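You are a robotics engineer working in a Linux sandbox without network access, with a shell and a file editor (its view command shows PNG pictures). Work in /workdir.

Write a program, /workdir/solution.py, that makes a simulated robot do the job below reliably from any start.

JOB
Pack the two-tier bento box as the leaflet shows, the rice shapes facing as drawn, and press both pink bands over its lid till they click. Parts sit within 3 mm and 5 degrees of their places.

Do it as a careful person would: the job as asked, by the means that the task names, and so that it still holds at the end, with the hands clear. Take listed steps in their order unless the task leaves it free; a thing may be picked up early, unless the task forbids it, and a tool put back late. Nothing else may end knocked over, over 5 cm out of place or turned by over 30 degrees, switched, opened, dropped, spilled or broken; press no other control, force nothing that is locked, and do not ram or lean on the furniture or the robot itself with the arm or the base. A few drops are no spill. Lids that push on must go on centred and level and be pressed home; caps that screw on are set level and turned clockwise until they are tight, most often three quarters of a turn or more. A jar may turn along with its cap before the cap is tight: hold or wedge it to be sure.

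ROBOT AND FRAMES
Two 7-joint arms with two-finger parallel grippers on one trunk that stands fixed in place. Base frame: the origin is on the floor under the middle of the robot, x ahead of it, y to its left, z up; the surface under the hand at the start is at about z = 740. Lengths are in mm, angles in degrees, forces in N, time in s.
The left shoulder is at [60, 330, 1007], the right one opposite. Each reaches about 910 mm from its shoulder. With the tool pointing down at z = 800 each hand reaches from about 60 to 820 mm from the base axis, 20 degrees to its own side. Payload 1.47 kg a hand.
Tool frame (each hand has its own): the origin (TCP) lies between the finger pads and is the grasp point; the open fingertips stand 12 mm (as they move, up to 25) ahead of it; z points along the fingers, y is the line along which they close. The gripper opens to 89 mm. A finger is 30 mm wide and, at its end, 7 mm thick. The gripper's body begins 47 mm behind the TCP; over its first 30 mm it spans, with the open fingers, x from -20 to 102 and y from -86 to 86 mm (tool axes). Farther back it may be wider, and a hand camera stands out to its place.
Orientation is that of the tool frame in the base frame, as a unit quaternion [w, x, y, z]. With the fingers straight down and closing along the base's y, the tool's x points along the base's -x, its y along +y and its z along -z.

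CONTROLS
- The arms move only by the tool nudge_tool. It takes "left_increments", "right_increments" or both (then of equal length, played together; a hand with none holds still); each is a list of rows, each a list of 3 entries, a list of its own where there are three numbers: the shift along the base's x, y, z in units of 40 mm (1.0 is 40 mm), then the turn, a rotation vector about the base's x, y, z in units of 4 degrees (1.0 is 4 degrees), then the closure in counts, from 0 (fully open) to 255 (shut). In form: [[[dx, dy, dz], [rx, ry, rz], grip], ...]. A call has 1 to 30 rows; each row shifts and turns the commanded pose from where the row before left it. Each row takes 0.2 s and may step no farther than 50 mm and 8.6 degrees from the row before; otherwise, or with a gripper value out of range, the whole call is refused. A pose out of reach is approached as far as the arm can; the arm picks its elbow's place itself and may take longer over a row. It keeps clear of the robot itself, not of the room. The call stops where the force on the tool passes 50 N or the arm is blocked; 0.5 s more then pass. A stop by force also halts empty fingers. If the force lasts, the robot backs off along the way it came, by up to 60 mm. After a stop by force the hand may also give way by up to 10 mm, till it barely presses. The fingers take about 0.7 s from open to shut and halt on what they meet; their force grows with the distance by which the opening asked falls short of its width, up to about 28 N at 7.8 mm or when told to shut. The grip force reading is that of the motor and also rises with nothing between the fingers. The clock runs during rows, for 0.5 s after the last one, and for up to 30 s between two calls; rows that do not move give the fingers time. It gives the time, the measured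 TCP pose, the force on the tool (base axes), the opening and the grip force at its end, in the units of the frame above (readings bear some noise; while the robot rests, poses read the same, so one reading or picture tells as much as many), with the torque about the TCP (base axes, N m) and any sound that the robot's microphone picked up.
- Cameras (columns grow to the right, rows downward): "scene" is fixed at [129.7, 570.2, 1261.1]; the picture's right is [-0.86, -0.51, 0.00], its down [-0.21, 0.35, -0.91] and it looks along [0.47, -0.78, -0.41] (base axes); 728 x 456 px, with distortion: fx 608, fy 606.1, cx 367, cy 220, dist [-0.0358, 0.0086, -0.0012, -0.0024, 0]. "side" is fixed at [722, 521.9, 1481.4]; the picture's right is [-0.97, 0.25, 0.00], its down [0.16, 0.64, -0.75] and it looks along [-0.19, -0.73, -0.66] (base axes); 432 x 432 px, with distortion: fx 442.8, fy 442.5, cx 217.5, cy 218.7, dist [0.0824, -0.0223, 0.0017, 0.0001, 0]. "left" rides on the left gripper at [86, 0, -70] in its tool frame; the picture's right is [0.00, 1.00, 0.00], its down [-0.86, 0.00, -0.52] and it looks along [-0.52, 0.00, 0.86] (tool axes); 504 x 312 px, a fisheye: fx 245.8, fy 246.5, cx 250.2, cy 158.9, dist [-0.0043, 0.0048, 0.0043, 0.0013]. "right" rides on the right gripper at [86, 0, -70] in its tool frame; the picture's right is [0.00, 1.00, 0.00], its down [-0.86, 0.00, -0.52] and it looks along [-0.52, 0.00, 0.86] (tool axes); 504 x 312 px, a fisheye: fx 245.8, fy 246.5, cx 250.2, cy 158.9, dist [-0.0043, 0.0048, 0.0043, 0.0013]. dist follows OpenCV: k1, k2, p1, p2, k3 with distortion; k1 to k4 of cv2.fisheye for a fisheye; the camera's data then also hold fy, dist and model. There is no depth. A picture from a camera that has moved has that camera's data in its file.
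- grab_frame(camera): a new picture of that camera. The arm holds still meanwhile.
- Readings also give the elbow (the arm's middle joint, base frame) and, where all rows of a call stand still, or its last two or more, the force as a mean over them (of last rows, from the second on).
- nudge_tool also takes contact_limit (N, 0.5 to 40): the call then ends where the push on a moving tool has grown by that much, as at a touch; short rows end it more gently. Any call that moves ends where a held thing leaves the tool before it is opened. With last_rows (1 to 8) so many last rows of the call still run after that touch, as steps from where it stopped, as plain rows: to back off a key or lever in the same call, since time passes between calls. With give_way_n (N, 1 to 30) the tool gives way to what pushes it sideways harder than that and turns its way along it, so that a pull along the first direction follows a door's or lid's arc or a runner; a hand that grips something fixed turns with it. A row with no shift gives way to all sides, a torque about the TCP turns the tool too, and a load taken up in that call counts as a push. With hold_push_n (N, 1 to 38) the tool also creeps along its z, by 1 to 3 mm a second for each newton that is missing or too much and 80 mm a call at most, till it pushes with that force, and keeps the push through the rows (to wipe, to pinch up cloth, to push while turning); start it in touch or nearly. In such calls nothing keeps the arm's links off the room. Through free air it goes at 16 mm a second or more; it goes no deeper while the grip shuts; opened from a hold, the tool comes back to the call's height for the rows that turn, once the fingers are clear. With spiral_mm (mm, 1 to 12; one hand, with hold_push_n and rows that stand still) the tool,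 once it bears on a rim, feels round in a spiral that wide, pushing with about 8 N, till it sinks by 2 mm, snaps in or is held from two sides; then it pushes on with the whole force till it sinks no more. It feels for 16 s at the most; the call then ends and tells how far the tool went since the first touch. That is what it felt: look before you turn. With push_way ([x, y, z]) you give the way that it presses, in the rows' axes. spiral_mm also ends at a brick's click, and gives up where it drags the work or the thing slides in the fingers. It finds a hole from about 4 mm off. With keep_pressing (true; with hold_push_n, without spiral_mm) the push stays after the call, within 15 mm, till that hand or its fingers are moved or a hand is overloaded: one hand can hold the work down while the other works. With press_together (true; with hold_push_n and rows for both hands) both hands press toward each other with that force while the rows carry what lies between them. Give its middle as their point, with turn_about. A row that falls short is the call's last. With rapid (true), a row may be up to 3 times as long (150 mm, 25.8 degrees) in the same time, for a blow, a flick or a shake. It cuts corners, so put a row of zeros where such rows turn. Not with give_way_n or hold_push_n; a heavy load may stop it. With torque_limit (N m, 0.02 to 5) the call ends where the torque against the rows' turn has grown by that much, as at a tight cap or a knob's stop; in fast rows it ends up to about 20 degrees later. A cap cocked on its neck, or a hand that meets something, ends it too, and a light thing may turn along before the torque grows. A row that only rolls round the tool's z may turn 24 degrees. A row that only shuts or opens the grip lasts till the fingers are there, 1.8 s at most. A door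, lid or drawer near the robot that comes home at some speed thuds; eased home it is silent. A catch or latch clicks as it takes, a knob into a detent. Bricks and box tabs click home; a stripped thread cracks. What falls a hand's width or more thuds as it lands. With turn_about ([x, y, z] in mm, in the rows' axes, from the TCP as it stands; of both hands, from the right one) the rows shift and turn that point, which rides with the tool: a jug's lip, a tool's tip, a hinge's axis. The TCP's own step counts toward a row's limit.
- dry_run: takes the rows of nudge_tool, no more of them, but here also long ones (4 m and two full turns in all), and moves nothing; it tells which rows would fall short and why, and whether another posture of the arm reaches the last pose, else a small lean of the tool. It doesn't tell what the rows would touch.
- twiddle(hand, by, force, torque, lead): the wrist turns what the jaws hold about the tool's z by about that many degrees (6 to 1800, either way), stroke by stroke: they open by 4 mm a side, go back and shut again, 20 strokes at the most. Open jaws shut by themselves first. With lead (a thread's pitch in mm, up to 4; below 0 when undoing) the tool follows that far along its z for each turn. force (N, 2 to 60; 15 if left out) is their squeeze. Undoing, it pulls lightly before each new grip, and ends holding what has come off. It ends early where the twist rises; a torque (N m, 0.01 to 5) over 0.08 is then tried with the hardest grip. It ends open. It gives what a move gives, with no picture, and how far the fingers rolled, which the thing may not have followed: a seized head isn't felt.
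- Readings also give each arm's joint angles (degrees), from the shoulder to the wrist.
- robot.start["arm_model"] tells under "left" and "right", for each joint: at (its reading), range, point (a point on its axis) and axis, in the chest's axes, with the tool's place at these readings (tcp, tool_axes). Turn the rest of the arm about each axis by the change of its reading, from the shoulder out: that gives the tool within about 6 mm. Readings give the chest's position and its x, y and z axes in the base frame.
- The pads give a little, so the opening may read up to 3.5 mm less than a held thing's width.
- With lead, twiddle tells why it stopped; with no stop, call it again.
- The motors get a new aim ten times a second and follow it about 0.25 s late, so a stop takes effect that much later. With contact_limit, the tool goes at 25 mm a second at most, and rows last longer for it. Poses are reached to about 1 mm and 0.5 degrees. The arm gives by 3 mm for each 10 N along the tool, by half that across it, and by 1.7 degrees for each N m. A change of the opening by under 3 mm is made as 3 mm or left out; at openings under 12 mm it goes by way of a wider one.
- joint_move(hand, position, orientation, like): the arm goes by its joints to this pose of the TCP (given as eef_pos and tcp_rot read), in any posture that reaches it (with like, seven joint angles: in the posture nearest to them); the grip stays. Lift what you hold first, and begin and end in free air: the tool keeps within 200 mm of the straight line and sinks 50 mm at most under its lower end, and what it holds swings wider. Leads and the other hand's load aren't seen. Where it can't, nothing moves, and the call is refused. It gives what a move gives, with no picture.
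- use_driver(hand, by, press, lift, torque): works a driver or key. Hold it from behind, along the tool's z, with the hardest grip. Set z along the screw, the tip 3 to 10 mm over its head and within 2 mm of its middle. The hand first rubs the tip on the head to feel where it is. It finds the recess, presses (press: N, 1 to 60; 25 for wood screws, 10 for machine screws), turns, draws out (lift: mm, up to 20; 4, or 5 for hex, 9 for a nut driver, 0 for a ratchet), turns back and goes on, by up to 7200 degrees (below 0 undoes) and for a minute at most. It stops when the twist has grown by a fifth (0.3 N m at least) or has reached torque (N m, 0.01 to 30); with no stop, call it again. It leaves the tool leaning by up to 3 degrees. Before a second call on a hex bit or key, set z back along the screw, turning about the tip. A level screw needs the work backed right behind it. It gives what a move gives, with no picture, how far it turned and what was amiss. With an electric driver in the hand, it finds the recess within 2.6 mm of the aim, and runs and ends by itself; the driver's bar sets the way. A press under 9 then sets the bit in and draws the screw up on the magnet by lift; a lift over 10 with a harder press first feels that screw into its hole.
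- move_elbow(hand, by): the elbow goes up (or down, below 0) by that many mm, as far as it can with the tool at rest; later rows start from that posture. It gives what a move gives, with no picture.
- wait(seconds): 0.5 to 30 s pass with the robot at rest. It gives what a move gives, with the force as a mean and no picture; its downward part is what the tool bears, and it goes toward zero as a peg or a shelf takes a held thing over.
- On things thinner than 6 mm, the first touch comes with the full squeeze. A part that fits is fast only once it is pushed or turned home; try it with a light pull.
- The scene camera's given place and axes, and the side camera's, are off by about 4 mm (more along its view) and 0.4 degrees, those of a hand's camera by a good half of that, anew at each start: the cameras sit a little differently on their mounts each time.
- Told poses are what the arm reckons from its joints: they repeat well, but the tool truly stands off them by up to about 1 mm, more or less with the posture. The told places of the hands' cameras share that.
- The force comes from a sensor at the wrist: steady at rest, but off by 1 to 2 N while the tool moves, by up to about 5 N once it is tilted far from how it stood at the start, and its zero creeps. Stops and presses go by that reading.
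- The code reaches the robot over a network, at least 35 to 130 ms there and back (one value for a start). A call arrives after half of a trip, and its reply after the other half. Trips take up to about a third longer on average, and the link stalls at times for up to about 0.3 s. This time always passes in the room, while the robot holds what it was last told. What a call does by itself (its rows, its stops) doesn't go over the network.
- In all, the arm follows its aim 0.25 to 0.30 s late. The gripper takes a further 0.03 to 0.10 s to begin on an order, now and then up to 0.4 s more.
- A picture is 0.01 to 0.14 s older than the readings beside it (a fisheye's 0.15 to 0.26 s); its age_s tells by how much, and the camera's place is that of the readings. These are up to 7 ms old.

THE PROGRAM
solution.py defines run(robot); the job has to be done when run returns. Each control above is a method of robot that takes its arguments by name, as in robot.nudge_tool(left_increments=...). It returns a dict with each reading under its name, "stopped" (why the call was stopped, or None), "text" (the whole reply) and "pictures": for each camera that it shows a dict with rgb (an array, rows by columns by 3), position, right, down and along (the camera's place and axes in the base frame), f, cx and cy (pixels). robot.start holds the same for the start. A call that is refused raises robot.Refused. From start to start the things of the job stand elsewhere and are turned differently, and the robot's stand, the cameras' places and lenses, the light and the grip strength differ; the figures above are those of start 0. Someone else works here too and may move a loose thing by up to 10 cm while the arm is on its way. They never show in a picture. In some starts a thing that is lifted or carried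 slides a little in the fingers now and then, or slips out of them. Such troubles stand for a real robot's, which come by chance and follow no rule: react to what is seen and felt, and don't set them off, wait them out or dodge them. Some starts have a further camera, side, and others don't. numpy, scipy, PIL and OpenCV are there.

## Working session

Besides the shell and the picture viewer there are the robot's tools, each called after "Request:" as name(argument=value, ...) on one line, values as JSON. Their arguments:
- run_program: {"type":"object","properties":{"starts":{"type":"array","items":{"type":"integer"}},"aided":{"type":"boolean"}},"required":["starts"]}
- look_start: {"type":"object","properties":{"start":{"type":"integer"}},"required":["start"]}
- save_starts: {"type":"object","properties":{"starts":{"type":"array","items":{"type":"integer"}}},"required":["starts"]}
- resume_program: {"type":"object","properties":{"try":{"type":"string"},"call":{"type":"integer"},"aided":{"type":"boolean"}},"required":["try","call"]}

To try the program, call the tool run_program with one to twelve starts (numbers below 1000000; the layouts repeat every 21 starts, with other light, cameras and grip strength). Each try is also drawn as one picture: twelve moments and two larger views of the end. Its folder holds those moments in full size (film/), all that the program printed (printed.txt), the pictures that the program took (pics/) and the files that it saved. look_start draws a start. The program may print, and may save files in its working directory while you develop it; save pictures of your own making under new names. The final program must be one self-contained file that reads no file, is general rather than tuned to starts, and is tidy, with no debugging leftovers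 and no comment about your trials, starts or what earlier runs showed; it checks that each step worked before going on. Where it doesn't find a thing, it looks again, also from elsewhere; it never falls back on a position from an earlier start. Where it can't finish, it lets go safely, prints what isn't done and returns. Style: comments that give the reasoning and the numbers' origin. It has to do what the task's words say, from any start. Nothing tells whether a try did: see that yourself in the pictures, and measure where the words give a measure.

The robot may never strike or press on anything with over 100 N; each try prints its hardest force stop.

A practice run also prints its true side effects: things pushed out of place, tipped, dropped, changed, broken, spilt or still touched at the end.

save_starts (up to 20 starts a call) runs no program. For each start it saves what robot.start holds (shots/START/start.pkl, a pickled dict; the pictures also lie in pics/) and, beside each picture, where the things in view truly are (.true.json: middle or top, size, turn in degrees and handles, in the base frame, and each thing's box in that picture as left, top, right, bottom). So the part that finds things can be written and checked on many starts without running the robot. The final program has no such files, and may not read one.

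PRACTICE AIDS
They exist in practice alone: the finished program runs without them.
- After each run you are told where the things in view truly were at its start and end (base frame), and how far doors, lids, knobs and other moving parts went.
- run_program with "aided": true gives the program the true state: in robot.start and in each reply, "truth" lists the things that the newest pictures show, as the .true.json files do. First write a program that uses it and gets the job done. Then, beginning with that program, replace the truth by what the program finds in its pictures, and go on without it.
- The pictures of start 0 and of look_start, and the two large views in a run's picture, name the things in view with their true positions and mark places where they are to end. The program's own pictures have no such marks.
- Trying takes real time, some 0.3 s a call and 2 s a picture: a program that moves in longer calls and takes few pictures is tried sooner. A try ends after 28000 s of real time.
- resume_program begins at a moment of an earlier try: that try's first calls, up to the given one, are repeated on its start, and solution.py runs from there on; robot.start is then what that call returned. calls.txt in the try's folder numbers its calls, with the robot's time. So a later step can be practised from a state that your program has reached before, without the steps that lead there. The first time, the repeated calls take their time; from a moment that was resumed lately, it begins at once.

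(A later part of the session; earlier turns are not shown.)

```bash
cd /workdir; wc -l src/*.py; cat src/g_job.py
```

```text
    93 src/a_base.py
   181 src/b_shapes.py
   390 src/c_camera.py
   345 src/d_world.py
   424 src/e_arm.py
   236 src/f_grasps.py
   726 src/g_job.py
   122 src/z_dev.py
  2517 total


# -------------------------------------------------------------------------------------- the job

# Pictures are aimed 10 degrees above the optical axis, where the fingers hide nothing.
SIGHT = turn(y=-21)[:3, 2]
# Points all over the part of the table that the hands reach.
SURVEY = {'left': [(430, 40), (520, 170), (740, 120), (650, -20)],
          'right': [(400, -420), (400, -180), (500, -330), (620, -200), (820, -230), (720, -330), (830, -440),
                    (620, -440)]}
# Both arms reach here from all sides, and the kit stands farther out.
WORKPLACE = (350, -40)
# Food that has to be gripped anew is stood about this far from the box.
ASIDE = (60, -200)
# A fit with less merit than this is not believed.
SURE = .16
# Parts may be 3 mm and 5 degrees off; measuring them takes up to 1 mm and 1.3 degrees of that.
ALLOWED, WANTED = np.array([3, 5]), np.array([2, 3.7])


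def facing(pose):
    """The box's pose with that side as the leaflet's front which faces the robot. If the box
    stands end on, to within 20 degrees, its left side is taken."""
    return pose if abs(wrap(yaw_of(pose) + 110)) < 90 else pose @ turn(z=180)


class Job:
    def __init__(self, robot):
        self.world = World()
        self.hands = [Hand(side, robot, self.world) for side in ('left', 'right')]
        self.hands[0].other, self.hands[1].other = self.hands[::-1]
        self.hand = self.hands[1]
        # The box and all that is in it or on it.
        self.stack = []
        # The part that each step has packed.
        self.done = {}
        self.errors = {}
        # The carry that was begun last.
        self.plan = Carry(self.hand, None, Jaws(OPEN, 0, 0, 0))

    # ------------------------------------------------------------------------------- looking

    def use(self, hand):
        """One hand works while the other rests."""
        hand.other.park()
        self.hand = hand

    def hand_costs(self):
        return [(hand, float(hand is not self.hand)) for hand in self.hands]

    def face(self, point, reach, slant=0, earlier=(), hands=None):
        """Brings a camera to see a point from some distance and slant, and from another side
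        than the earlier pictures did; if from straight above, then turned another way."""
        for reach in reach + np.array([0, 35, 80, 150]):
            options, found = [], []
            for (hand, cost), yaw, lean in itertools.product(hands or self.hand_costs(), range(0, 360, 30),
                                                             (-30, -10, 5, 21, 50)):
                tool = turn(z=yaw) @ turn(y=lean) @ DOWN
                sight = tool[:3, :3] @ SIGHT
                cost += abs(angle_between(sight, -UP) - slant) / 12 + 4 * hidden(
                    point[None], point - reach * sight, self.world.between(point))[0]
                for picture in earlier:
                    apart = (sight, point - picture.eye) if slant else (tool[:3, 1], picture.tool[:3, 1])
                    cost += max((50 if slant else 90) - angle_between(*apart), 0) / 8
                options.append((cost, hand, shift(*point - reach * sight) @ tool @ shift(*-MOUNT[:3, 3])))
            for cost, hand, tool in sorted(options, key=lambda option: option[0]):
                if found and cost > min(option[0] for option in found):
                    break
                posture = hand.gap(tool) >= MARGIN and hand.posture(tool)
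                if posture:
                    found.append((cost + posture[1], hand, tool))
            for _, hand, tool in sorted(found, key=lambda option: option[0])[:3]:
                self.use(hand)
                if hand.route(tool):
                    return hand.travel(tool)
        raise Setback('no camera gets there')

    def picture_of(self, *view):
        self.face(*view)
        return self.hand.look()

    def pictures_of(self, count, point, reach, slant=0, earlier=(), hands=None):
        """The earlier pictures and so many new ones."""
        pictures = list(earlier)
        for _ in range(count):
            pictures.append(self.picture_of(point, reach, slant, pictures, hands))
        return pictures

    def survey(self):
        """Finds the room's bounds and every part of the kit."""
        world, right, pictures = self.world, self.hands[1], []
        world.reset()
        # The right hand may start close to the wall, and its elbow low over the trunk.
        right.go(shift(y=max(-300 - right.tool[1, 3], 0)) @ right.aim)
        if (elbow := forward('right', right.joints)[1][0, 0, 2]) < 1200:
            right.call('move_elbow', hand='right', by=1230 - elbow)
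        right.settle()
        for hand in self.hands:
            frames = []
            for x, y in SURVEY[hand.side]:
                self.face(np.array([x, y, TABLE]), 300, 15, hands=[(hand, 0)])
                frames.append(hand.frame())
            hand.mount, hand.white = find_mount(frames), find_white(frames)
            pictures += [Picture(frame, hand.mount, hand.white) for frame in frames]
        world.find_wall(pictures)
        world.find_leaflets(pictures)
        for kinds in KIT:
            found = world.search(kinds, pictures)
            if len(found) < len(kinds):
                pictures += self.sweep()
                found = world.search(kinds, pictures)
            if len(found) < len(kinds) and kinds != ['tray']:
                raise Setback(f'a part is missing ({" or ".join(set(kinds))})')
            world.things += found
            world.mark_left()
        world.add_rack(pictures)
        world.find_left(pictures)
        world.floor = TABLE

    def sweep(self):
        """New pictures of the whole table, from elsewhere."""
        return [self.picture_of(np.array([x + 30, y, TABLE]), 270, 30) for aims in SURVEY.values() for x, y in aims]

    def leads(self, thing):
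        """Lists of poses at which a thing may be: round each place where it may have left the
        hand or been moved from, and at last anywhere on the table."""
        for x, y in [pose[:2, 3] for pose in thing.traces[:2] + [thing.pose]]:
            pictures = self.pictures_of(3, np.array([x, y, TABLE]), 300, 15)
            yield self.world.search_again(thing, pictures, (x, y), 150)
        yield self.world.search_again(thing, self.sweep(), thing.pose[:2, 3], 1000)

    def examine(self, thing, pose):
        """The best fit for a thing about a pose, and the close pictures that it was made from."""
        was, thing.pose, near = thing.pose, pose, []
        try:
            # What does not plainly stand is also looked at from lower down.
            for slant in (25, 42):
                near = self.pictures_of(2, thing.middle, 150 + thing.shape.radius, slant, near)
                result = max(self.world.explain(thing, near, *thing.middle[:2], yaw_of(pose)),
                             self.world.refine(thing, pose, near), key=credit)
                if result.merit < .5 * SURE or result.merit > 1.5 * SURE and tilt_of(result.pose) < 50:
                    break
        finally:
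            thing.pose = was
        return result, near

    def locate(self, thing):
        """Measures a loose thing from near by. A long part that was moved lengthwise still fits
        about half as well as at the survey, so then the surroundings are searched for a better
        fit, as they are after a grasp has failed. A band or a divider may have been knocked over."""
        was, missing, fallen = thing.pose, thing.missing, thing.fallen
        leads, good = self.leads(thing), max(.6 * thing.score, .8 * SURE)
        result, near = (Fit(None), []) if missing else self.examine(thing, was)
        doubt = bool(thing.tried) or result.merit < good and thing.kind not in FOOD
        if result.merit < good and thing.kind in ('band', 'divider'):
            thing.fallen = True
        while doubt or result.merit < .8 * SURE:
            poses, doubt = next(leads, None), False
            if poses is None:
                raise Setback(f'the {thing.kind} is not to be seen')
            for pose in poses:
                result, near = max((result, near), self.examine(thing, pose), key=lambda found: found[0].merit)
                if result.merit > good:
                    break
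        thing.steady = bool(thing.pictures) and distance(was, result.pose) < 3
        thing.pose, thing.pictures, thing.missing, thing.traces = result.pose, near, False, []
        thing.fallen = fallen or bool(tilt_of(thing.pose) > 50)
        if thing.fallen and thing.kind in SLICES and self.is_reversed(thing, was):
            thing.pose = thing.pose @ thing.shape.upside_down
        self.world.mark_left()
        # The bands topple easily when something falls near to them.
        for other in self.loose():
            if missing and other is not thing and other.kind == 'band' and distance(other.pose, was) < 150:
                self.locate(other)

    def is_reversed(self, thing, was):
        """Whether what was fitted as a slice's top is its foot. One that lies is taken to point as
        it was laid. A top has a dot or a spiral, which gives rings of over 2, while a plain foot
        gives about 1. A heart's foot only shows two thirds of the top's roughness, so it is compared
        with the other heart, through the same camera."""
        if tilt_of(thing.pose) > 50:
            return thing.pose[:3, 2] @ was[:3, 2] < 0

        def rate(measure, which, count):
            top, hands = which.pose @ shift(z=which.shape.height), list(zip(self.hands, (20, 0)))
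            return np.mean([measure(picture, top) for picture in self.pictures_of(count, top[:3, 3], 115, hands=hands)])

        if thing.kind != 'heart':
            return rate(rings, thing, 1) < 1.5
        twin, = (other for other in self.world.of('heart') if other is not thing)
        return rate(roughness, thing, 3) < .8 * rate(roughness, twin, 3)

    def measure_stack(self, holder, picture):
        """Fits the holder in a picture, and all that is packed goes with it. Returns whether it
        was where it had been. Moved lengthwise it would still fit in part, most of all if by just
        one compartment. Where its ends hardly show, it has to fit twice as well as that."""
        result, *rivals = (fit(holder, holder.pose @ shift(x), [picture], self.world.things, STANDING, WIDE, picture)
                           for x in (0, -56.6, 56.6))
        needed = max(rival.support for rival in rivals) * (1 if result.all_round else 2)
        found = result.merit > .7 * SURE and result.support > needed
        motion = (result.pose if found else self.find_stack(holder)) @ inverse(holder.pose)
        for thing in self.stack:
            thing.pose = motion @ thing.pose
        holder.unseated |= not found
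        return found

    def find_stack(self, holder):
        """Looks down from higher up and from three sides, keeping whatever the hand holds as it
        hangs. A load may hide all but the top of the picture, so that is aimed at the box."""
        hand, pictures = self.hand, []
        x, y = holder.pose[:2, 3]
        in_view = MOUNT[:3, 3] + 270 * turn(y=-10)[:3, 2]
        upright = turn(*rotation_between(np.eye(4), hand.tool)) @ shift(*-in_view)
        for yaw in (0, 90, -90, 180, 45, -45, 135, -135):
            tool = shift(x, y, holder.skin[2][2]) @ turn(z=yaw) @ upright
            if len(pictures) < 3 and tool[0, 3] > x - 60 and hand.route(tool):
                hand.travel(tool)
                pictures.append(hand.look())
        loose = [thing for thing in self.world.things if thing not in self.stack and thing is not hand.load]
        grid = cells((x - 210, x + 210), (y - 210, y + 210))
        red = section(grid, holder.pose[2, 3] + holder.shape.section, pictures, lambda p: p.share('red'), loose)
        # Whoever moved the box is taken not to have turned it round.
        starts = [shift(x, y, holder.pose[2, 3]) @ turn(z=wrap(yaw - yaw_of(holder.pose), 180) + yaw_of(holder.pose))
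                  for _, x, y, yaw in spots(holder.shape, grid, *red, 3)]
        best = max((fit(holder, start, pictures, loose, STANDING, (12, 9, 6, 4, 2, 2)) for start in starts),
                   key=lambda result: result.merit, default=Fit(None))
        if best.merit < .5 * SURE:
            raise Setback('the box is not to be seen')
        return best.pose

    # ------------------------------------------------------------------------------ carrying

    def loose(self):
        return [thing for thing in self.world.of(*GRASPS) if thing not in self.stack]

    def take(self, plan):
        hand, thing, jaws, world = plan.hand, plan.thing, plan.jaws, self.world
        thing.tried.append(plan)
        self.use(hand)
        hand.set_jaws(jaws.wide)
        tool = thing.pose @ inverse(plan.held)
        hand.travel(backed_off(tool, HOVER), then=tool)
        picture = hand.look()
        freedom = FREE if 5 < tilt_of(thing.pose) < 50 else NEARLY_STANDING
        result = fit(thing, thing.pose, thing.pictures + [picture], world.things, freedom, anchor=picture)
        here = fit(thing, result.pose, [picture], world.things, STANDING, (3, 2), picture)
        seen = max(here.edges, here.merit) > .14 and (here.all_round or thing.kind not in ('box', 'tier', 'lid'))
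        if not (seen and distance(here.pose, thing.pose) < 9 or thing.steady):
            raise Setback(f'the {thing.kind} has moved')
        thing.pose, thing.pictures, self.plan, plan.origin = result.pose, [], plan, result.pose
        tool = thing.pose @ inverse(plan.held)
        hand.go(backed_off(tool, 25))
        if 0 < jaws.wide - jaws.width < 3:
            # With so little to spare, one finger comes down first, 3 mm outside, and pushes the
            # thing on by 2 mm. All the play is then left for the other finger.
            first_tip, pushed = carry(tool, np.array([0, jaws.wide / 2, 12])), shift(*-3 * tool[:2, 1])
            rocked = shift(z=.5) @ about(first_tip, turn(*5 * np.cross(UP, tool[:3, 1]))) @ tool
            hand.go(inverse(pushed) @ shift(z=10) @ rocked)
            hand.move(inverse(pushed) @ rocked, 3, contact_limit=4)
            hand.move(pushed @ rocked, 2, contact_limit=6)
            thing.pose, tool = pushed @ thing.pose, pushed @ tool
        # In a tight place the fingers may brush something on the last millimetres.
        hand.move(tool, 5, contact_limit=5)
        if distance(hand.tool, tool) > 2.5:
            raise Setback(f'something is in the way at the {thing.kind}')
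        hand.grasp(thing, jaws, plan.held)
        hand.go(shift(z=10) @ hand.aim, 5)
        hand.go(shift(z=HOVER - 10) @ hand.aim)
        if hand.gap(hand.tool) < 3:
            self.recover()
        self.check_load()
        thing.tried = []

    def check_load(self):
        """A part that slips out over its place is taken to have fallen into it, until it is inspected.
< truncated lines 285-453 >
..., off = tilt_of(thing.pose) < 5, inverse(self.place_of(step)) @ thing.pose
            # What has fallen near to its place only has to be slid there.
            if (upright and thing.kind in FOOD and (np.abs(off[:3, 3]) < (15, 20, 3)).all()
                    and abs(wrap(yaw_of(off), thing.shape.repeat or 1)) < WANTED[1] - 1):
                self.note_packed(step, thing)
                thing.pose = thing.pose @ off
                return None
            direct = thing.kind not in FOOD or (upright and len(thing.tried) < 2)
            if direct and (plan := plan_carry(self.hand_costs(), thing, goals, True)):
                plan.step, plan.release = step, inverse(holder.pose) @ plan.goal
                return self.take(plan)
            if upright and thing.kind not in FOOD and self.make_room(thing, goals, True):
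                continue
            stands = self.stands(thing, aside)
            if not (self.set_aside(thing, stands, goals) or self.make_room(thing, stands, False)):
                # Food that fell against a wall of the holder is slid to where the fingers fit.
                x, y, _ = carry(inverse(holder.pose), thing.middle)
                if thing.kind not in FOOD or abs(x) > 83 or abs(y) > 44:
                    break
                own = abs(x - step.place[0]) < 28
                self.drag(thing, holder.pose @ shift(57 * round(x / 57), .5 * own * step.place[1]))
        thing.passed_over += 1
        raise Setback(f'no hand can take the {step.kind}')

    def vantage(self, holder, over):
        """The pose near to one over the holder from which the holder is measured best."""
        hand, best = self.hand, (np.inf, over)
        load = Thing(hand.load.kind, hand.load.pose)
        for x, y, z in itertools.product((0, -35, -70, 35), (0, -50, 50), (0, 30)):
            tool = shift(*(turn(z=yaw_of(over @ DOWN)) @ DOWN)[:3, :3] @ (x, y, -z)) @ over
            load.pose = tool @ hand.held
            view = View(hand.lens, tool, hand.opening, hand.mount)
            cost = uncertainty(holder, view, self.stack + [load]) + max(FRONT - load.middle[0], 0) / 100
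            # A ball is best held over its own cup.
            cost += np.linalg.norm((x, y, z)) / (80 if load.kind in BALLS else 250)
            if cost < best[0] and hand.gap(tool) >= MARGIN and hand.posture(tool):
                best = cost, tool
        return best[1]

    def insert(self, step, holder):
        hand, thing, release, food = self.hand, self.hand.load, self.plan.release, step.kind in FOOD
        rise = max(part.skin[2][2] for part in self.stack) + 18 - (holder.pose @ release)[2, 3]
        for _ in range(3):
            hand.travel(self.vantage(holder, shift(z=rise) @ holder.pose @ release @ inverse(hand.held)))
            if self.measure_stack(holder, hand.look()):
                break
        self.check_load()
        tool = holder.pose @ release @ inverse(hand.held)
        self.plan.offers += 1
        # With a ball the fingers fill the compartment. They pass the rim 8 mm before the divider's
        # top, so coming in at a slant gives them more room at both.
        aside = holder.pose[:2, 0] * 4 * (step.kind in BALLS)
        hand.go(shift(*aside, rise) @ tool)
        hand.go(shift(*aside, rise - 12) @ tool, 6)
        # Hard parts are pressed lightly onto their seats. Food may touch down a little early.
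        stopped = hand.move(shift(z=-3 * (not food)) @ tool, 4, contact_limit=4 if food else 5)
        self.check_load()
        # A part may have slid down by some 6 mm in the jaws, and the tier and the lid stand as much
        # too high if they miss their seat. Which it was is felt later.
        high = hand.tool[2, 3] - tool[2, 3]
        if 'left the tool' in (stopped or '') or high > (9 if food else 14):
            raise Setback(f'the {step.kind} does not go in')
        thing.unseated |= not hand.press() if step.kind == 'band' else high > 2.5 and not food
        self.note_packed(step, thing)
        self.let_go()

    def place_of(self, step):
        return self.world.of(step.holder)[0].pose @ shift(*step.place)

    def note_packed(self, step, thing):
        thing.pose, self.done[step] = self.place_of(step), thing
        self.stack.append(thing)
        self.world.of(step.holder)[0].contents[step] = thing
        if step.kind == 'cup':
            thing.shape = PACKED_CUP

    def unpack(self, step, holder):
        thing = self.done.pop(step)
        self.stack.remove(thing)
        thing.shape = SHAPES[thing.kind]
        del holder.contents[step]

    def point_at(self, thing, spot, touches=TOUCHES):
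        """Brings the fingertips of a hand over a spot on a thing. Returns the hand and its pose on it."""
        def cost(option):
            (hand, more), touch = option
            return more + touch.cost + difficulty(hand, spot @ touch.pose, *touch.jaws[:2], thing, 1)

        best = (hand, _), touch = min(itertools.product(self.hand_costs(), touches), key=cost)
        if cost(best) == np.inf:
            raise Setback(f'the fingertips have no room on the {thing.kind}')
        tool = spot @ touch.pose
        self.use(hand)
        hand.set_jaws(touch.jaws.width)
        hand.travel(shift(z=HOVER) @ tool, then=tool)
        return hand, tool

    def press_home(self, thing):
        """Feels whether a part is down on its seat. A band is pressed on till it clicks."""
        for point in FEEL[thing.kind]:
            hand, tool = self.point_at(thing, thing.pose @ shift(*point))
            hand.move(shift(z=-3) @ tool, 4, contact_limit=4)
            thing.unseated = hand.tool[2, 3] - tool[2, 3] > 3 or thing.kind == 'band' and not hand.press()
            hand.go(shift(z=HOVER) @ tool)
            if thing.unseated:
                break
        return not thing.unseated

    def inspect(self, step, holder, pictures=()):
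        """Measures a packed part and its holder in the same picture, so that the arm's error drops
        out. Returns how far it is from its place in mm and degrees, or None if it is not there.
        Glare may mislead, so a part counts as misplaced only on the median of three pictures."""
        thing, pictures, offs = self.done[step], list(pictures), []
        # The tier and the lid hide what they stand on, and cannot sit aside on it.
        covers = step.kind in ('tier', 'lid')
        for i in range(3):
            if i == len(pictures):
                top = carry(thing.pose, thing.shape.height * UP)
                pictures.append(self.picture_of(top, 125 + thing.shape.radius, 0, pictures))
            picture = pictures[i]
            if self.measure_stack(thing if covers else holder, picture) and covers:
                return np.zeros(2)
            if step.kind in BALLS:
                pose = self.find_ball(thing, picture)
            else:
                result = fit(thing, thing.pose, [picture], self.stack, STANDING, WIDE, picture)
                pose = result.pose if result.merit > (1.2 if thing.fallen else .6) * SURE else None
            if pose is not None:
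                off = inverse(self.place_of(step)) @ pose
                # A band's legs leave it no play across the box.
                offs.append((*off[:2, 3] * (1, step.kind != 'band'), wrap(yaw_of(off), thing.shape.repeat or 1e-6)))
                x, y, yaw = np.median(offs, 0)
                error = np.array([np.hypot(x, y), abs(yaw)])
                thing.pose, thing.pictures = self.place_of(step) @ shift(x, y) @ turn(z=yaw), pictures
                if (error < WANTED * (1 if len(offs) > 1 else .7)).all():
                    break
        return error if offs else None

    def find_ball(self, thing, picture):
        """The pose of a ball in whichever cup it lies, or None. In falling it may have pushed that."""
        cups = [self.done[cup] for step, cup in CUP_OF.items() if self.done.get(step, thing) is thing]
        for cup in sorted(cups, key=lambda cup: distance(cup.pose, thing.pose)):
            there = fit(cup, cup.pose, [picture], self.stack, STANDING, (13, *WIDE), picture).pose
            if (pose := ball_in_cup(thing, there, picture)) is not None:
                cup.pose = there
                return pose
        return None

    def drag(self, thing, goal):
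        """Slides food with the fingertips on its top. Food and arm give by 0.8 mm a newton
        together, so 2.5 mm deep is a push of 3 N. Into a cup the fingertips fit with 1.5 mm of play."""
        way = (carry(goal, thing.shape.middle) - thing.middle) * (1, 1, 0)
        depth, play = (4.5, 1.5) if thing.kind == 'cup' and tilt_of(thing.pose) < 50 else (2.5, 0)
        hand, tool = self.point_at(thing, shift(*thing.middle[:2], thing.skin[2][2] - depth) @ turn(z=yaw_of(goal)))
        hand.go(shift(z=8) @ tool)
        # After a stop the hand gives way till it barely presses.
        if hand.move(tool, 2, contact_limit=4):
            hand.move(shift(z=-1) @ hand.aim, 1)
        hand.move(shift(*way + play * unit(way)) @ hand.aim, 1, contact_limit=5)
        hand.go(shift(z=10) @ hand.aim, 3)
        hand.go(shift(z=HOVER) @ hand.aim)
        hand.set_jaws(OPEN)
        thing.pose, thing.pictures = shift(*way[:2]) @ thing.pose, []

    def lift_ball(self, step, holder, again):
        """Takes a ball out of a cup, to pack it again or else to set it aside. The fingers fill the
        compartment from side to side, so they only open to 25 mm once their bosses are past the
        divider's top, and they bring the ball to the middle as they shut."""
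        thing = self.done[step]
        middle = shift(step.place[0], (inverse(holder.pose) @ thing.pose)[1, 3], step.place[2])
        hand, tool = self.point_at(thing, holder.pose @ middle, DIPS)
        held, jaws = inverse(tool) @ holder.pose @ middle, GRASPS[step.kind][0].jaws._replace(wide=25)
        if not self.measure_stack(holder, hand.look()):
            raise Setback('the box has moved')
        tool = holder.pose @ middle @ inverse(held)
        hand.go(shift(*holder.pose[:2, 0] * 4, 42) @ tool)
        hand.move(shift(z=3.3) @ tool, 4, contact_limit=4)
        hand.shut(jaws.wide)
        hand.move(tool, 2, contact_limit=4)
        if hand.tool[2, 3] - tool[2, 3] > 2.2:
            hand.go(shift(z=HOVER) @ tool, 10)
            self.drag(thing, holder.pose @ middle)
            raise Setback(f'the {step.kind} was under a finger')
        hand.grasp(thing, jaws, held)
        self.unpack(step, holder)
        plan = self.plan = Carry(hand, thing, jaws, held)
        plan.origin = plan.goal = self.stand_for_load(holder.middle[:2] + ASIDE, thing.pose)
        if again:
            plan.step, plan.release = step, releases(step)[0]
        hand.go(shift(z=HOVER) @ hand.aim, 5)

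    def prepare(self, step, holder):
        """Sees to what a step's part goes into. A cup can only be set right while it is empty."""
        self.resume_carry()
        if self.hand.load and self.plan.step != step:
            self.pack(self.plan.step)
        if not self.hand.load:
            if step.holder == 'tier' and step.kind != 'lid' and (holder.unseated or TIER not in self.done):
                self.pack(TIER)
            if step in CUP_OF and step not in self.done:
                self.pack(CUP_OF[step])

    def pack(self, step):
        """Sees to it that a step's part is in its place."""
        (holder,), cup = self.world.of(step.holder), CUP_OF.get(step)
        for _ in range(5):
            self.prepare(step, holder)
            if step not in self.done and not self.hand.load:
                self.fetch(step, holder)
            if step not in self.done:
                self.insert(step, holder)
            thing, error = self.done[step], self.inspect(step, holder)
            errors = {step: error}
            if cup and error is not None and (cup_error := self.inspect(cup, holder, thing.pictures)) is not None:
                errors[cup] = cup_error
            # Less is asked of a ball, which may end up farther off for being lifted out, and
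            # of a part that has often been corrected in vain.
            wanted = WANTED * ((1.2 if cup else 1) + (thing.corrected / 10) ** 2)
            near = error is not None and (list(errors.values()) < wanted).all()
            clicked = step.kind == 'band' and self.plan.hand.clicked
            if clicked or near and (not thing.unseated or self.press_home(thing)):
                self.errors.update(errors)
                return
            if error is None:
                self.unpack(step, holder)
                thing.missing = thing.fallen = True
                break
            thing.corrected += 1
            if cup:
                self.lift_ball(step, holder, (errors.get(cup, 0) < WANTED).all())
            elif step.kind in FOOD and error[1] < WANTED[1]:
                self.drag(thing, self.place_of(step))
            else:
                self.unpack(step, holder)
                self.fetch(step, holder)
        raise Setback(f'the {step.kind} is not in its place')

    def pack_all(self):
        for i, step in enumerate(STEPS):
            # The fingers may have pushed earlier parts or lifted the tier, so all are seen to before
            # they are covered.
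            if step.kind == 'lid':
                self.done[TIER].unseated = True
            if step.kind in ('tier', 'lid'):
                for earlier in STEPS[:i - 1]:
                    if earlier.holder == step.holder and earlier.kind in FOOD and earlier not in CUP_OF.values():
                        self.persist(self.pack, earlier)
            self.persist(self.pack, step)

    def finish(self):
        """Stands back whatever is still held and takes both hands away."""
        if self.hand.load:
            self.put_down(self.plan.origin)
        for hand in self.hand, self.hand.other:
            hand.park()

    def report(self):
        missing = [step.kind for step in STEPS if step not in self.done]
        doubtful = [step.kind for step in self.done
                    if self.errors.get(step) is None or (self.errors[step] > ALLOWED).any()]
        if missing:
            print(f'Not packed: {", ".join(missing)}.')
        if doubtful:
            print(f'Packed, but perhaps not within 3 mm and 5 degrees: {", ".join(doubtful)}.')
        if not missing and not doubtful:
            off, turned = np.max(list(self.errors.values()), 0)
            print(f'Packed, and both bands clicked. No part measures over {off:.1f} mm or {turned:.1f} degrees off.')


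def run(robot):
    job = Job(robot)
    try:
        job.persist(job.survey)
        job.persist(job.bring_box)
        job.pack_all()
    except Setback as setback:
        print(f'Giving up: {setback}.')
    finally:
        try:
            job.persist(job.finish)
        except Setback as setback:
            print(f'The hands are not clear: {setback}.')
        job.report()
```

```bash
cd /workdir; sed -n 274,448p src/g_job.py
```

```text
    def check_load(self):
        """A part that slips out over its place is taken to have fallen into it, until it is inspected.
        A ball may roll into a cup from farther off. A slice is always searched for, since it may have
        turned over."""
        thing = self.hand.load
        if thing and self.hand.lost_load():
            step = next((step for step, cup in CUP_OF.items() if step.kind == thing.kind and cup in self.done),
                        self.plan.step)
            self.hand.load, thing.fallen, thing.unseated = None, True, thing.kind in FEEL
            thing.traces = [thing.traces[0] if len(thing.traces) > 1 else thing.pose, thing.traces[-1]]
            within = 120 if thing.kind in BALLS else 0 if thing.kind in SLICES else 15
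            if step and np.linalg.norm((thing.traces[0] - self.place_of(step))[:2, 3]) < within:
                self.note_packed(step, thing)
            else:
                thing.pose, thing.missing = self.world.set_down(thing, thing.traces[0])[-1], True
            self.hand.open(self.plan.jaws.loose)
            raise Setback(f'the {thing.kind} has slipped out')

    def let_go(self):
        hand = self.hand
        hand.release(self.plan.jaws.loose)
        # A finger that held a band by a leg has the bar over it.
        if self.plan.thing.kind == 'band' and tilt_of(hand.aim @ DOWN) > 30:
            hand.go(hand.aim @ shift(z=-30), 5)
        hand.go(backed_off(hand.aim, 15), 5)
        hand.go(backed_off(hand.aim, HOVER - 15))

    def stands(self, thing, near, yaws=range(0, 360, 45)):
        """Poses for letting a thing go on clear parts of the table, with their costs. Food rights
        itself from a tilt of 15 degrees, which spares the hand that much of a steep lean. One grasp
        turns a thing by a quarter at most, and by less in a tight or far place, so it may have to be
        laid down on the way, at a cost of 100 for each quarter turn that is left."""
        tilts = [(np.eye(4), 0)]
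        if tilt_of(thing.pose) > 50:
            tilts += [(side, 100) for side in thing.shape.sides]
        if thing.kind in FOOD:
            tilts += [(turn(x=15) @ tilt, cost + 2 + cost / 50) for tilt, cost in tilts]
            tilts += [(turn(*lean), 2) for lean in ((0, 15), (0, -15), (-15, 0))]
        if tilt_of(thing.pose) > 130:
            tilts.append((OVER, 200))
        places = self.world.clear_places(thing, near, turn(z=yaws[0]))
        level = TABLE + (1 if thing.kind in FOOD else -.5)
        return [(shift(x, y, level - carry(tilt, thing.shape.corners)[:, 2].min()) @ turn(z=yaw) @ tilt, cost + more)
                for tilt, more in tilts for x, y, cost in places for yaw in yaws]

    def stand_for_load(self, near, otherwise):
        """One of the stands that the hand reaches with its load as it holds it."""
        hand = self.hand
        stands = self.stands(hand.load, near, [yaw_of(hand.tool @ hand.held)])
        return next((goal for goal, _ in stands if hand.posture(goal @ inverse(hand.held))), otherwise)

    def put_down(self, goal):
        hand, thing = self.hand, self.hand.load
        self.plan.offers += 1
        hand.travel(shift(z=30) @ goal @ inverse(hand.held), then=goal @ inverse(hand.held))
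        self.check_load()
        hand.move(goal @ inverse(hand.held), 4, contact_limit=4)
        self.let_go()
        thing.pose = self.world.at_rest(thing, thing.pose)

    def resume_carry(self):
        """After a setback, what was being set aside goes on to its place. What has twice failed to
        get anywhere may have shifted in the jaws, so it is put back and taken otherwise. A divider
        would then miss the rack too, and goes onto the open table."""
        hand, plan = self.hand, self.plan
        if hand.load and plan.offers >= 2:
            plan.thing.tried = [plan]
            divider = hand.load.kind == 'divider'
            self.put_down(self.stand_for_load(plan.origin[:2, 3], plan.origin) if divider else plan.origin)
        elif hand.load and plan.step is None:
            self.put_down(plan.goal)

    def set_aside(self, thing, goals, packed=()):
        """Carries a thing to one of its stands, if possible to one from which the next grasp gets it
        on: nearer to upright, or to one of the packed poses. Returns whether there was a way."""
        plans = []
        while goals and len(plans) < 6 and (plan := plan_carry(self.hand_costs(), thing, goals, False)):
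            goal, cost = goals[plan.choice]
            there, lies = Thing(thing.kind, self.world.at_rest(thing, goal)), tilt_of(goal) > 50
            onward = [other for other in goals if other[1] < cost - 50] if lies else packed
            with self.world.without([thing]):
                if not onward or plan_carry(self.hand_costs(), there, onward, not lies):
                    plans.insert(0, plan)
                    break
            # What lies has to point another way; what stands needs another place.
            plans.append(plan)
            goals = [other for other in goals
                     if (angle_between(other[0][:3, 2], goal[:3, 2]) if lies else distance(other[0], goal)) > 30]
        if plans:
            self.take(plans[0])
            self.put_down(plans[0].goal)
        return bool(plans)

    def make_room(self, thing, goals, packing):
        """Sets aside the neighbour that is most in the way of taking a thing."""
        near = [other for other in self.loose() if other is not thing and other.kind != 'divider'
                and distance(other.pose, thing.pose) < other.shape.radius + 150]
        with self.world.without(near):
            plan = near and plan_carry(self.hand_costs(), thing, goals, packing)
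        if not plan:
            return False
        tool = thing.pose @ inverse(plan.held)
        fixed = [other for other in self.world.things if other not in near]

        def gap(other):
            with self.world.without(fixed + [third for third in near if third is not other]):
                return min(plan.hand.gap(backed_off(tool, by), plan.jaws.wide) for by in (0, 30))

        other = min(near, key=gap)
        self.locate(other)
        return self.set_aside(other, self.stands(other, (other.middle + 120 * unit(other.middle - thing.middle))[:2]))

    def recover(self):
        """Brings the hand back into free air after a setback, with its load if it still has it."""
        hand = self.hand
        hand.call('wait', seconds=.5)
        hand.aim = hand.tool
        ways_out = itertools.takewhile(hand.is_near, [backed_off(hand.tool, by) for by in range(20, 121, 20)])
        hand.move(max([hand.tool, *ways_out], key=hand.gap), 7)
        self.check_load()

    def persist(self, action, *arguments):
        """Has several goes at something."""
        for attempt in range(14):
            try:
                if attempt:
                    self.recover()
                return action(*arguments)
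            except Setback as setback:
                reason = setback
        raise reason

    # ------------------------------------------------------------------------------- packing

    def suits(self, pose):
        """Whether each part could be put into the box at a pose, with the bands still standing by."""
        holders = {'box': pose}
        with self.world.without([thing for thing in self.loose() if thing.kind != 'band']):
            for step in STEPS:
                holders[step.kind] = holders[step.holder] @ shift(*step.place)
                ways = itertools.product(self.hands, releases(step), GRASPS[step.kind])
                if not any(difficulty(hand, holders[step.holder] @ release @ grasp.pose, *grasp.jaws[2:], None, 0) < 12
                           for hand, release, grasp in ways if grasp.packs):
                    return False
        return True

    def bring_box(self):
        """Where the box stands at first, only one arm may reach it, and tall parts are near."""
        box, = self.world.of('box')
        self.resume_carry()
        while distance(box.pose, shift(*WORKPLACE, TABLE)) > 30:
            self.locate(box)
            box.pose = facing(box.pose)
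            stands = [(pose, cost if self.suits(pose) else cost + 30)
                      for pose, cost in self.stands(box, WORKPLACE, [-90])]
            if self.set_aside(box, stands):
                break
            if not self.make_room(box, stands, False):
                raise Setback('no hand can take the box')
        box.pose, self.stack = facing(box.pose), [box]
        self.measure_stack(box, self.picture_of(box.middle, 220))

    def fetch(self, step, holder):
        """Gets a part into a hand in such a way that it can be packed. Where its place allows no
        such grip, food is first stood elsewhere; for other parts room is made."""
        thing = min((thing for thing in self.loose() if thing.kind == step.kind),
                    key=lambda thing: (thing.passed_over, not thing.fallen, distance(thing.pose, holder.pose)))
        goals, aside = [(holder.pose @ pose, 0) for pose in releases(step)], holder.middle[:2] + ASIDE
        for _ in range(5):
            self.locate(thing)
            upright, off = tilt_of(thing.pose) < 5, inverse(self.place_of(step)) @ thing.pose
            # What has fallen near to its place only has to be slid there.
            if (upright and thing.kind in FOOD and (np.abs(off[:3, 3]) < (15, 20, 3)).all()
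                    and abs(wrap(yaw_of(off), thing.shape.repeat or 1)) < WANTED[1] - 1):
                self.note_packed(step, thing)
```

```bash
cd /workdir; cat f.sh; RUN=069; . ./f.sh; f 145 60 900 "." 200 | cut -c1-220 | head -150
```

```text
f () 
{ 
    awk -v a=$2 -v b=$3 '{t=$1+0} t>=a&&t<=b' runs/${RUN}_start$1/log.txt | grep -E "$4" | sed -E 's/ c[0-9]+//; s/\.0([], ])/\1/g; s/ +/ /g; s/ m[0-9.]+ e[0-9.]+ w[0-9.]+//; s/ err.*//' | cut -c1-${5:-120}
}
60s p12 survey wall -498 leaf [ 874. -335.] tray:0.41 box:0.31 tier:0.43 lid:0.26 band:0.30 band:0.27 divider:0.33 divider:0.29 divider:0.26 divider:0.24 roll:0.67 roll:0.61 pot:0.36 heart:0.45 heart:
98s p14 locate box 669.7,-124.8,740 y90 t0 m0.67 | true [670, -125, 763] y-90 t0
98s p14 ASIDE box
98s p14 take right 715.7,-124.8,794.6 y90 t0 [22 4 0 14]
106s p15 hover 670.4,-125.4,739.9 y-90.1 t0 | true [670, -125, 763] y-90 t0
108s p15 grip 3.8 26.2 [ 0.2 -0.1 0. ]
110s p15 load 3.8 26.2 
131s p15 release 300.1,102.5,740 y-90 t0.1 [0.8 0. 0.9] 25.6
133s p15 weak 14 14.7 0.1
138s p16 stack 300.9,102.5,740 y-90.1 t0 | true [300, 104, 763] y-90 t0
138s p16 == divider (-28.3, 0, 4)
153s p18 locate divider 621.6,165.8,748 y97.7 t0 m0.56 | true [624, 165, 764] y-83 t0
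153s p18 take left 621.6,165.8,794.6 y-172.3 t0 [17 4 0 12]
162s p19 hover 621.4,167.4,748.1 y99.8 t0 | true [624, 165, 764] y-83 t0
164s p19 grip 3.8 25.5 [-0.1 -0.2 0.4]
166s p19 load 3.8 25.2 | true [624, 165, 764] y-83 t0
178s p20 stack 302.1,103,740 y-87.6 t0 | true [300, 104, 763] y-90 t0
178s p20 load 3.8 26.1 | true [303, 132, 820] y-90 t1
182s p20 .. nudge_tool stopped in row 4 (left hand): touch [([301.4, 131.1, 830.9], [0.1, -0.3, 1])]
182s p20 SETBACK the divider does not go in
184s p20 == divider (-28.3, 0, 4)
187s p21 stack 301.8,108.1,740 y-87.5 t0 | true [300, 104, 763] y-90 t0
187s p21 load 3.8 25.7 | true [303, 132, 820] y-87 t0
193s p21 .. nudge_tool stopped in row 13 (left hand): touch [([301, 136.3, 790], [-0.1, -0.4, 0.8])]
193s p21 release 300.8,136.5,743.4 y92.3 t0.3 [-0.1 -0.4 0.8] 25.8
195s p21 weak 12 12.8 0.1
218s p25 stack MOVED 300.6,103.6,740 y-90.8 t0 | true [301, 105, 763] y-93 t0
241s p29 stack MOVED 302.9,102.1,740 y-90.9 t0 | true [301, 105, 763] y-93 t0
246s p30 stack 305.6,107,740 y-91.7 t0 | true [301, 105, 763] y-93 t0
246s p30 RESULT divider [4. 5.8] -3.6,1.9,0 y5.8 t0 true [-3.7 1. ] y5 t0 z744.0
252s p32 locate divider 304.1,146.2,744.6 y-84.8 t18 m0.39 | true [303, 137, 761] y-88 t0
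252s p32 take left 305.4,131.9,789 y-174.8 t18 [17 4 0 12]
256s p33 SETBACK the divider has moved
258s p33 == divider (-28.3, 0, 4)
286s p40 locate divider 301.2,136.4,744 y95.4 t0 m0.39 | true [303, 137, 761] y-88 t0
286s p40 take right 301.2,136.4,790.6 y5.4 t0 [17 4 0 12]
297s p41 hover 301,137.1,743.8 y93.6 t0 | true [303, 137, 761] y-88 t0
300s p41 grip 3.8 26.1 [ 0.4 -0.4 0.1]
303s p41 load 3.8 25.8 | true [303, 137, 761] y-88 t0
306s p42 stack 300.2,104.9,740 y-92.8 t0 | true [301, 104, 763] y-93 t0
306s p42 load 3.8 25.7 | true [343, 134, 819] y-92 t0
312s p42 release 301.2,134,743.8 y87.1 t0.3 [-0.1 -0.8 3.6] 26.1
315s p42 weak 12 12.8 0.0
320s p43 stack 301.2,105.6,740 y-93 t0 | true [302, 105, 763] y-93 t0
320s p43 RESULT divider [0.2 0.1] -0.1,-0.2,0 y0.1 t0 true [ 0.3 -0.4] y0 t0 z744.0
320s p43 == divider (28.3, 0, 4)
333s p45 locate divider 627,128,748 y102.1 t0 m0.45 | true [629, 129, 764] y-81 t0
333s p45 take left 627,128,794.6 y-167.9 t0 [17 4 0 12]
340s p46 hover 627.3,131.2,748.1 y101.6 t0 | true [629, 129, 764] y-81 t0
342s p46 grip 3.8 25 [ 0.1 -0.2 0.9]
345s p46 load 3.8 25.5 | true [629, 129, 764] y-81 t0
356s p47 stack 300.5,109,740 y-90.2 t0 | true [302, 105, 763] y-93 t0
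356s p47 load 3.8 25.5 | true [302, 78, 820] y-93 t0
361s p47 .. nudge_tool stopped in row 6 (left hand): touch [([300.8, 80.3, 822.4], [0.1, -0.5, 0.6])]
361s p47 SETBACK the divider does not go in
364s p47 == divider (28.3, 0, 4)
367s p48 stack 303.2,108,740 y-90.1 t0 | true [304, 104, 762] y-92 t0
367s p48 load 3.8 26.2 | true [302, 81, 820] y-90 t0
371s p48 .. nudge_tool stopped in row 6 (left hand): touch [([303.7, 79.3, 822.8], [0.2, -0.4, 1.1])]
371s p48 SETBACK the divider does not go in
374s p48 == divider (28.3, 0, 4)
382s p48 release 480.4,121.9,739.8 y89.7 t0.2 [-0.1 -0.1 3.4] 26.1
384s p48 weak 12 12.8 0.0
418s p55 locate divider 486.6,124,740 y92 t0 m0.33 | true [482, 122, 757] y-90 t0
418s p55 take right 486.6,124,786.6 y2 t0 [17 4 0 12]
431s p56 hover 485.6,122.8,740 y90 t0 | true [482, 122, 757] y-90 t0
433s p56 grip 3.8 25.7 [ 0. -0.3 0.7]
436s p56 load 3.8 26.4 | true [482, 122, 757] y-90 t0
443s p57 stack 305.7,103.9,740 y-91.8 t0 | true [307, 103, 763] y-92 t0
443s p57 load 3.8 25.9 | true [335, 79, 819] y-90 t0
447s p57 .. nudge_tool stopped in row 4 (right hand): touch [([305.1, 76.6, 831.2], [-0.3, -0.2, 0.5])]
447s p57 SETBACK the divider does not go in
449s p57 == divider (28.3, 0, 4)
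453s p58 stack 305.7,103.8,740 y-91.9 t0 | true [307, 103, 763] y-92 t0
453s p58 load 3.8 25.7 | true [337, 74, 819] y-92 t0
457s p58 .. nudge_tool stopped in row 4 (right hand): touch [([304.6, 75.8, 831], [0.1, -0.3, 0.6])]
457s p58 SETBACK the divider does not go in
459s p58 == divider (28.3, 0, 4)
470s p58 release 480.9,122.3,740.2 y88.1 t0.4 [ 0.4 -0.1 2.1] 25.9
473s p58 weak 12 12.8 0.1
502s p65 locate divider 475.6,122.8,740 y87.9 t0 m0.55 | true [477, 122, 757] y-92 t0
502s p65 take left 475.6,122.8,786.6 y177.9 t0 [17 4 0 12]
515s p66 hover 475.8,123.6,739.8 y87.9 t0 | true [477, 122, 757] y-92 t0
518s p66 grip 3.8 26 [ 0.6 -0.3 0.9]
520s p66 load 3.8 25.7 | true [477, 122, 757] y-92 t0
526s p67 stack 305.6,107.6,740 y-89.2 t0 | true [307, 103, 763] y-92 t0
526s p67 load 3.8 25.3 | true [306, 76, 820] y-92 t0
532s p67 .. nudge_tool stopped in row 13 (left hand): touch [([306, 78.9, 790.3], [0.7, -0.3, 1])]
532s p67 release 306.2,79,743.6 y90.6 t0.2 [ 0.7 -0.3 1. ] 25.8
534s p67 weak 12 12.8 0.0
541s p68 stack 304.4,106.8,740 y-92.2 t0 | true [309, 104, 763] y-95 t0
550s p69 stack 310.7,102.2,740 y-91.6 t0 | true [309, 104, 763] y-95 t0
563s p70 stack 309.7,103.6,740 y-94.7 t0 | true [309, 104, 763] y-95 t0
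563s p70 RESULT divider [2.6 5.4] -2.5,0.7,0 y5.4 t0 true [-3.3 1. ] y6 t0 z744.0
571s p72 locate divider 308.8,79.5,744 y-89.1 t0 m0.39 | true [308, 79, 760] y-89 t0
571s p72 take right 308.8,79.5,790.6 y-179.1 t0 [17 4 0 12]
578s p73 hover 308.8,79.8,743.9 y-89.1 t0 | true [308, 79, 760] y-89 t0
580s p73 grip 3.8 25.5 [-0.1 -0.4 0. ]
583s p73 load 3.8 25.8 | true [308, 79, 760] y-89 t0
586s p74 stack 309.4,104.9,740 y-95 t0 | true [309, 104, 763] y-95 t0
586s p74 load 3.8 26 | true [306, 76, 819] y-95 t0
592s p74 .. nudge_tool stopped in row 13 (right hand): touch [([307.1, 77.9, 789.9], [0.2, -0.7, 0.1])]
592s p74 release 307.3,77.9,743.9 y-95 t0.1 [ 0.2 -0.7 0.1] 26.8
594s p74 weak 12 12.8 0.2
601s p75 stack 308.4,106.6,740 y-95 t0 | true [309, 105, 763] y-95 t0
601s p75 RESULT divider [0.1 0.1] -0.1,-0.1,0 y0.1 t0 true [-1.1 -0.6] y0 t0 z744.0
601s p75 == heart (-57, 0, 4)
609s p77 locate heart 421.7,-15.5,740 y63.2 t0 m0.56 | true [422, -16, 753] y63 t0
609s p77 take right 421.7,-15.5,773.9 y-116.8 t0 [53.7 40.7 38.5 47.1]
618s p78 hover 421.8,-14.8,739.7 y63.6 t0 | true [422, -16, 753] y63 t0
620s p78 grip 40 3 [ 0.1 -0.8 -0.1]
622s p78 load 40 3.3 | true [422, -16, 753] y63 t0
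633s p79 stack 309,105.7,740 y-94.9 t0 | true [309, 105, 763] y-95 t0
633s p79 load 40 2.9 | true [314, 164, 816] y-95 t0
639s p79 release 314,162.9,745.4 y-94.9 t0.3 [ 0.2 -0.7 -0.6] 3.1
641s p79 weak 47.1 46.4 0.0
650s p80 stack 308.7,107,740 y-94.9 t0 | true [309, 105, 762] y-95 t0
650s p80 RESULT heart [1. 0.4] -0.9,-0.4,0 y0.4 t0 true [-2.2 -0.1] y1 t0 z744.0
650s p80 == triangle (0, 0, 4)
660s p82 locate triangle 558.7,-20,740 y28.4 t0 m0.56 | true [563, -21, 753] y-92 t0
660s p82 take right 562.8,-20.1,773.8 y-91.6 t0 [54.6 41.6 39.4 48. ]
668s p83 hover 558.5,-19.7,739.5 y28.4 t0 | true [563, -21, 753] y-92 t0
670s p83 grip 40 3.6 [ 0.4 -0.8 0.1]
673s p83 load 40 3 | true [563, -21, 753] y-92 t0
683s p84 stack 308.6,107.1,740 y-95.1 t0 | true [309, 105, 762] y-95 t0
683s p84 load 40 3.5 | true [313, 106, 817] y-95 t0
688s p84 release 309.2,106.9,745 y24.8 t0.1 [ 0. -0.6 -0.7] 3.2
690s p84 weak 47.99999999999999 47.7 0.2
698s p85 stack 308.3,106,740 y-95.1 t0 | true [309, 105, 762] y-95 t0
698s p85 RESULT triangle [1.2 0.5] -0.5,1.1,0 y-0.5 t0 true [-1.5 0.8] y-1 t0 z744.0
698s p85 == heart (57, 0, 4)
707s p87 locate heart 504.5,-213.8,740 y113.2 t0 m0.51 | true [504, -215, 753] y113 t0
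707s p87 take right 504.5,-213.7,773.9 y113.2 t0 [53.7 40.7 38.5 47.1]
717s p88 hover 504.6,-214.5,739.6 y113 t0 | true [504, -215, 753] y113 t0
719s p88 grip 39.7 4.3 [-0.2 -0.5 0.3]
722s p88 load 39.7 4.1 | true [504, -215, 753] y113 t0
736s p89 stack 308.5,107,740 y-95 t0 | true [309, 105, 762] y-95 t0
736s p89 load 39.7 4.3 | true [304, 48, 816] y-95 t0
742s p89 release 303.4,50.3,745.1 y-94.9 t0.3 [ 0.2 -0.5 -0.4] 3.8
744s p89 weak 47.1 47.4 0.0
750s p90 stack 308.4,106.2,740 y-95 t0 | true [309, 105, 762] y-95 t0
750s p90 RESULT heart [1. 0.] -0.8,-0.6,0 y0 t0 true [-1.8 -0.2] y0 t0 z744.0
750s p90 == heart (-57, 0, 4)
754s p91 stack 308.6,107,740 y-95 t0 | true [309, 105, 762] y-95 t0
754s p91 RESULT heart [0.9 0.3] -0.9,-0.4,0 y0.3 t0 true [-2.2 -0.2] y1 t0 z744.0
754s p91 == triangle (0, 0, 4)
758s p92 stack 308.3,106.6,740 y-95.1 t0 | true [309, 105, 762] y-95 t0
758s p92 RESULT triangle [1.2 0.6] -0.7,1,0 y-0.6 t0 true [-1.5 0.8] y-1 t0 z744.0
758s p92 == tier (0, 0, 39)
773s p94 locate tier 768.9,94.5,740 y95.4 t0 m0.36 | true [768, 92, 766] y-84 t0
```

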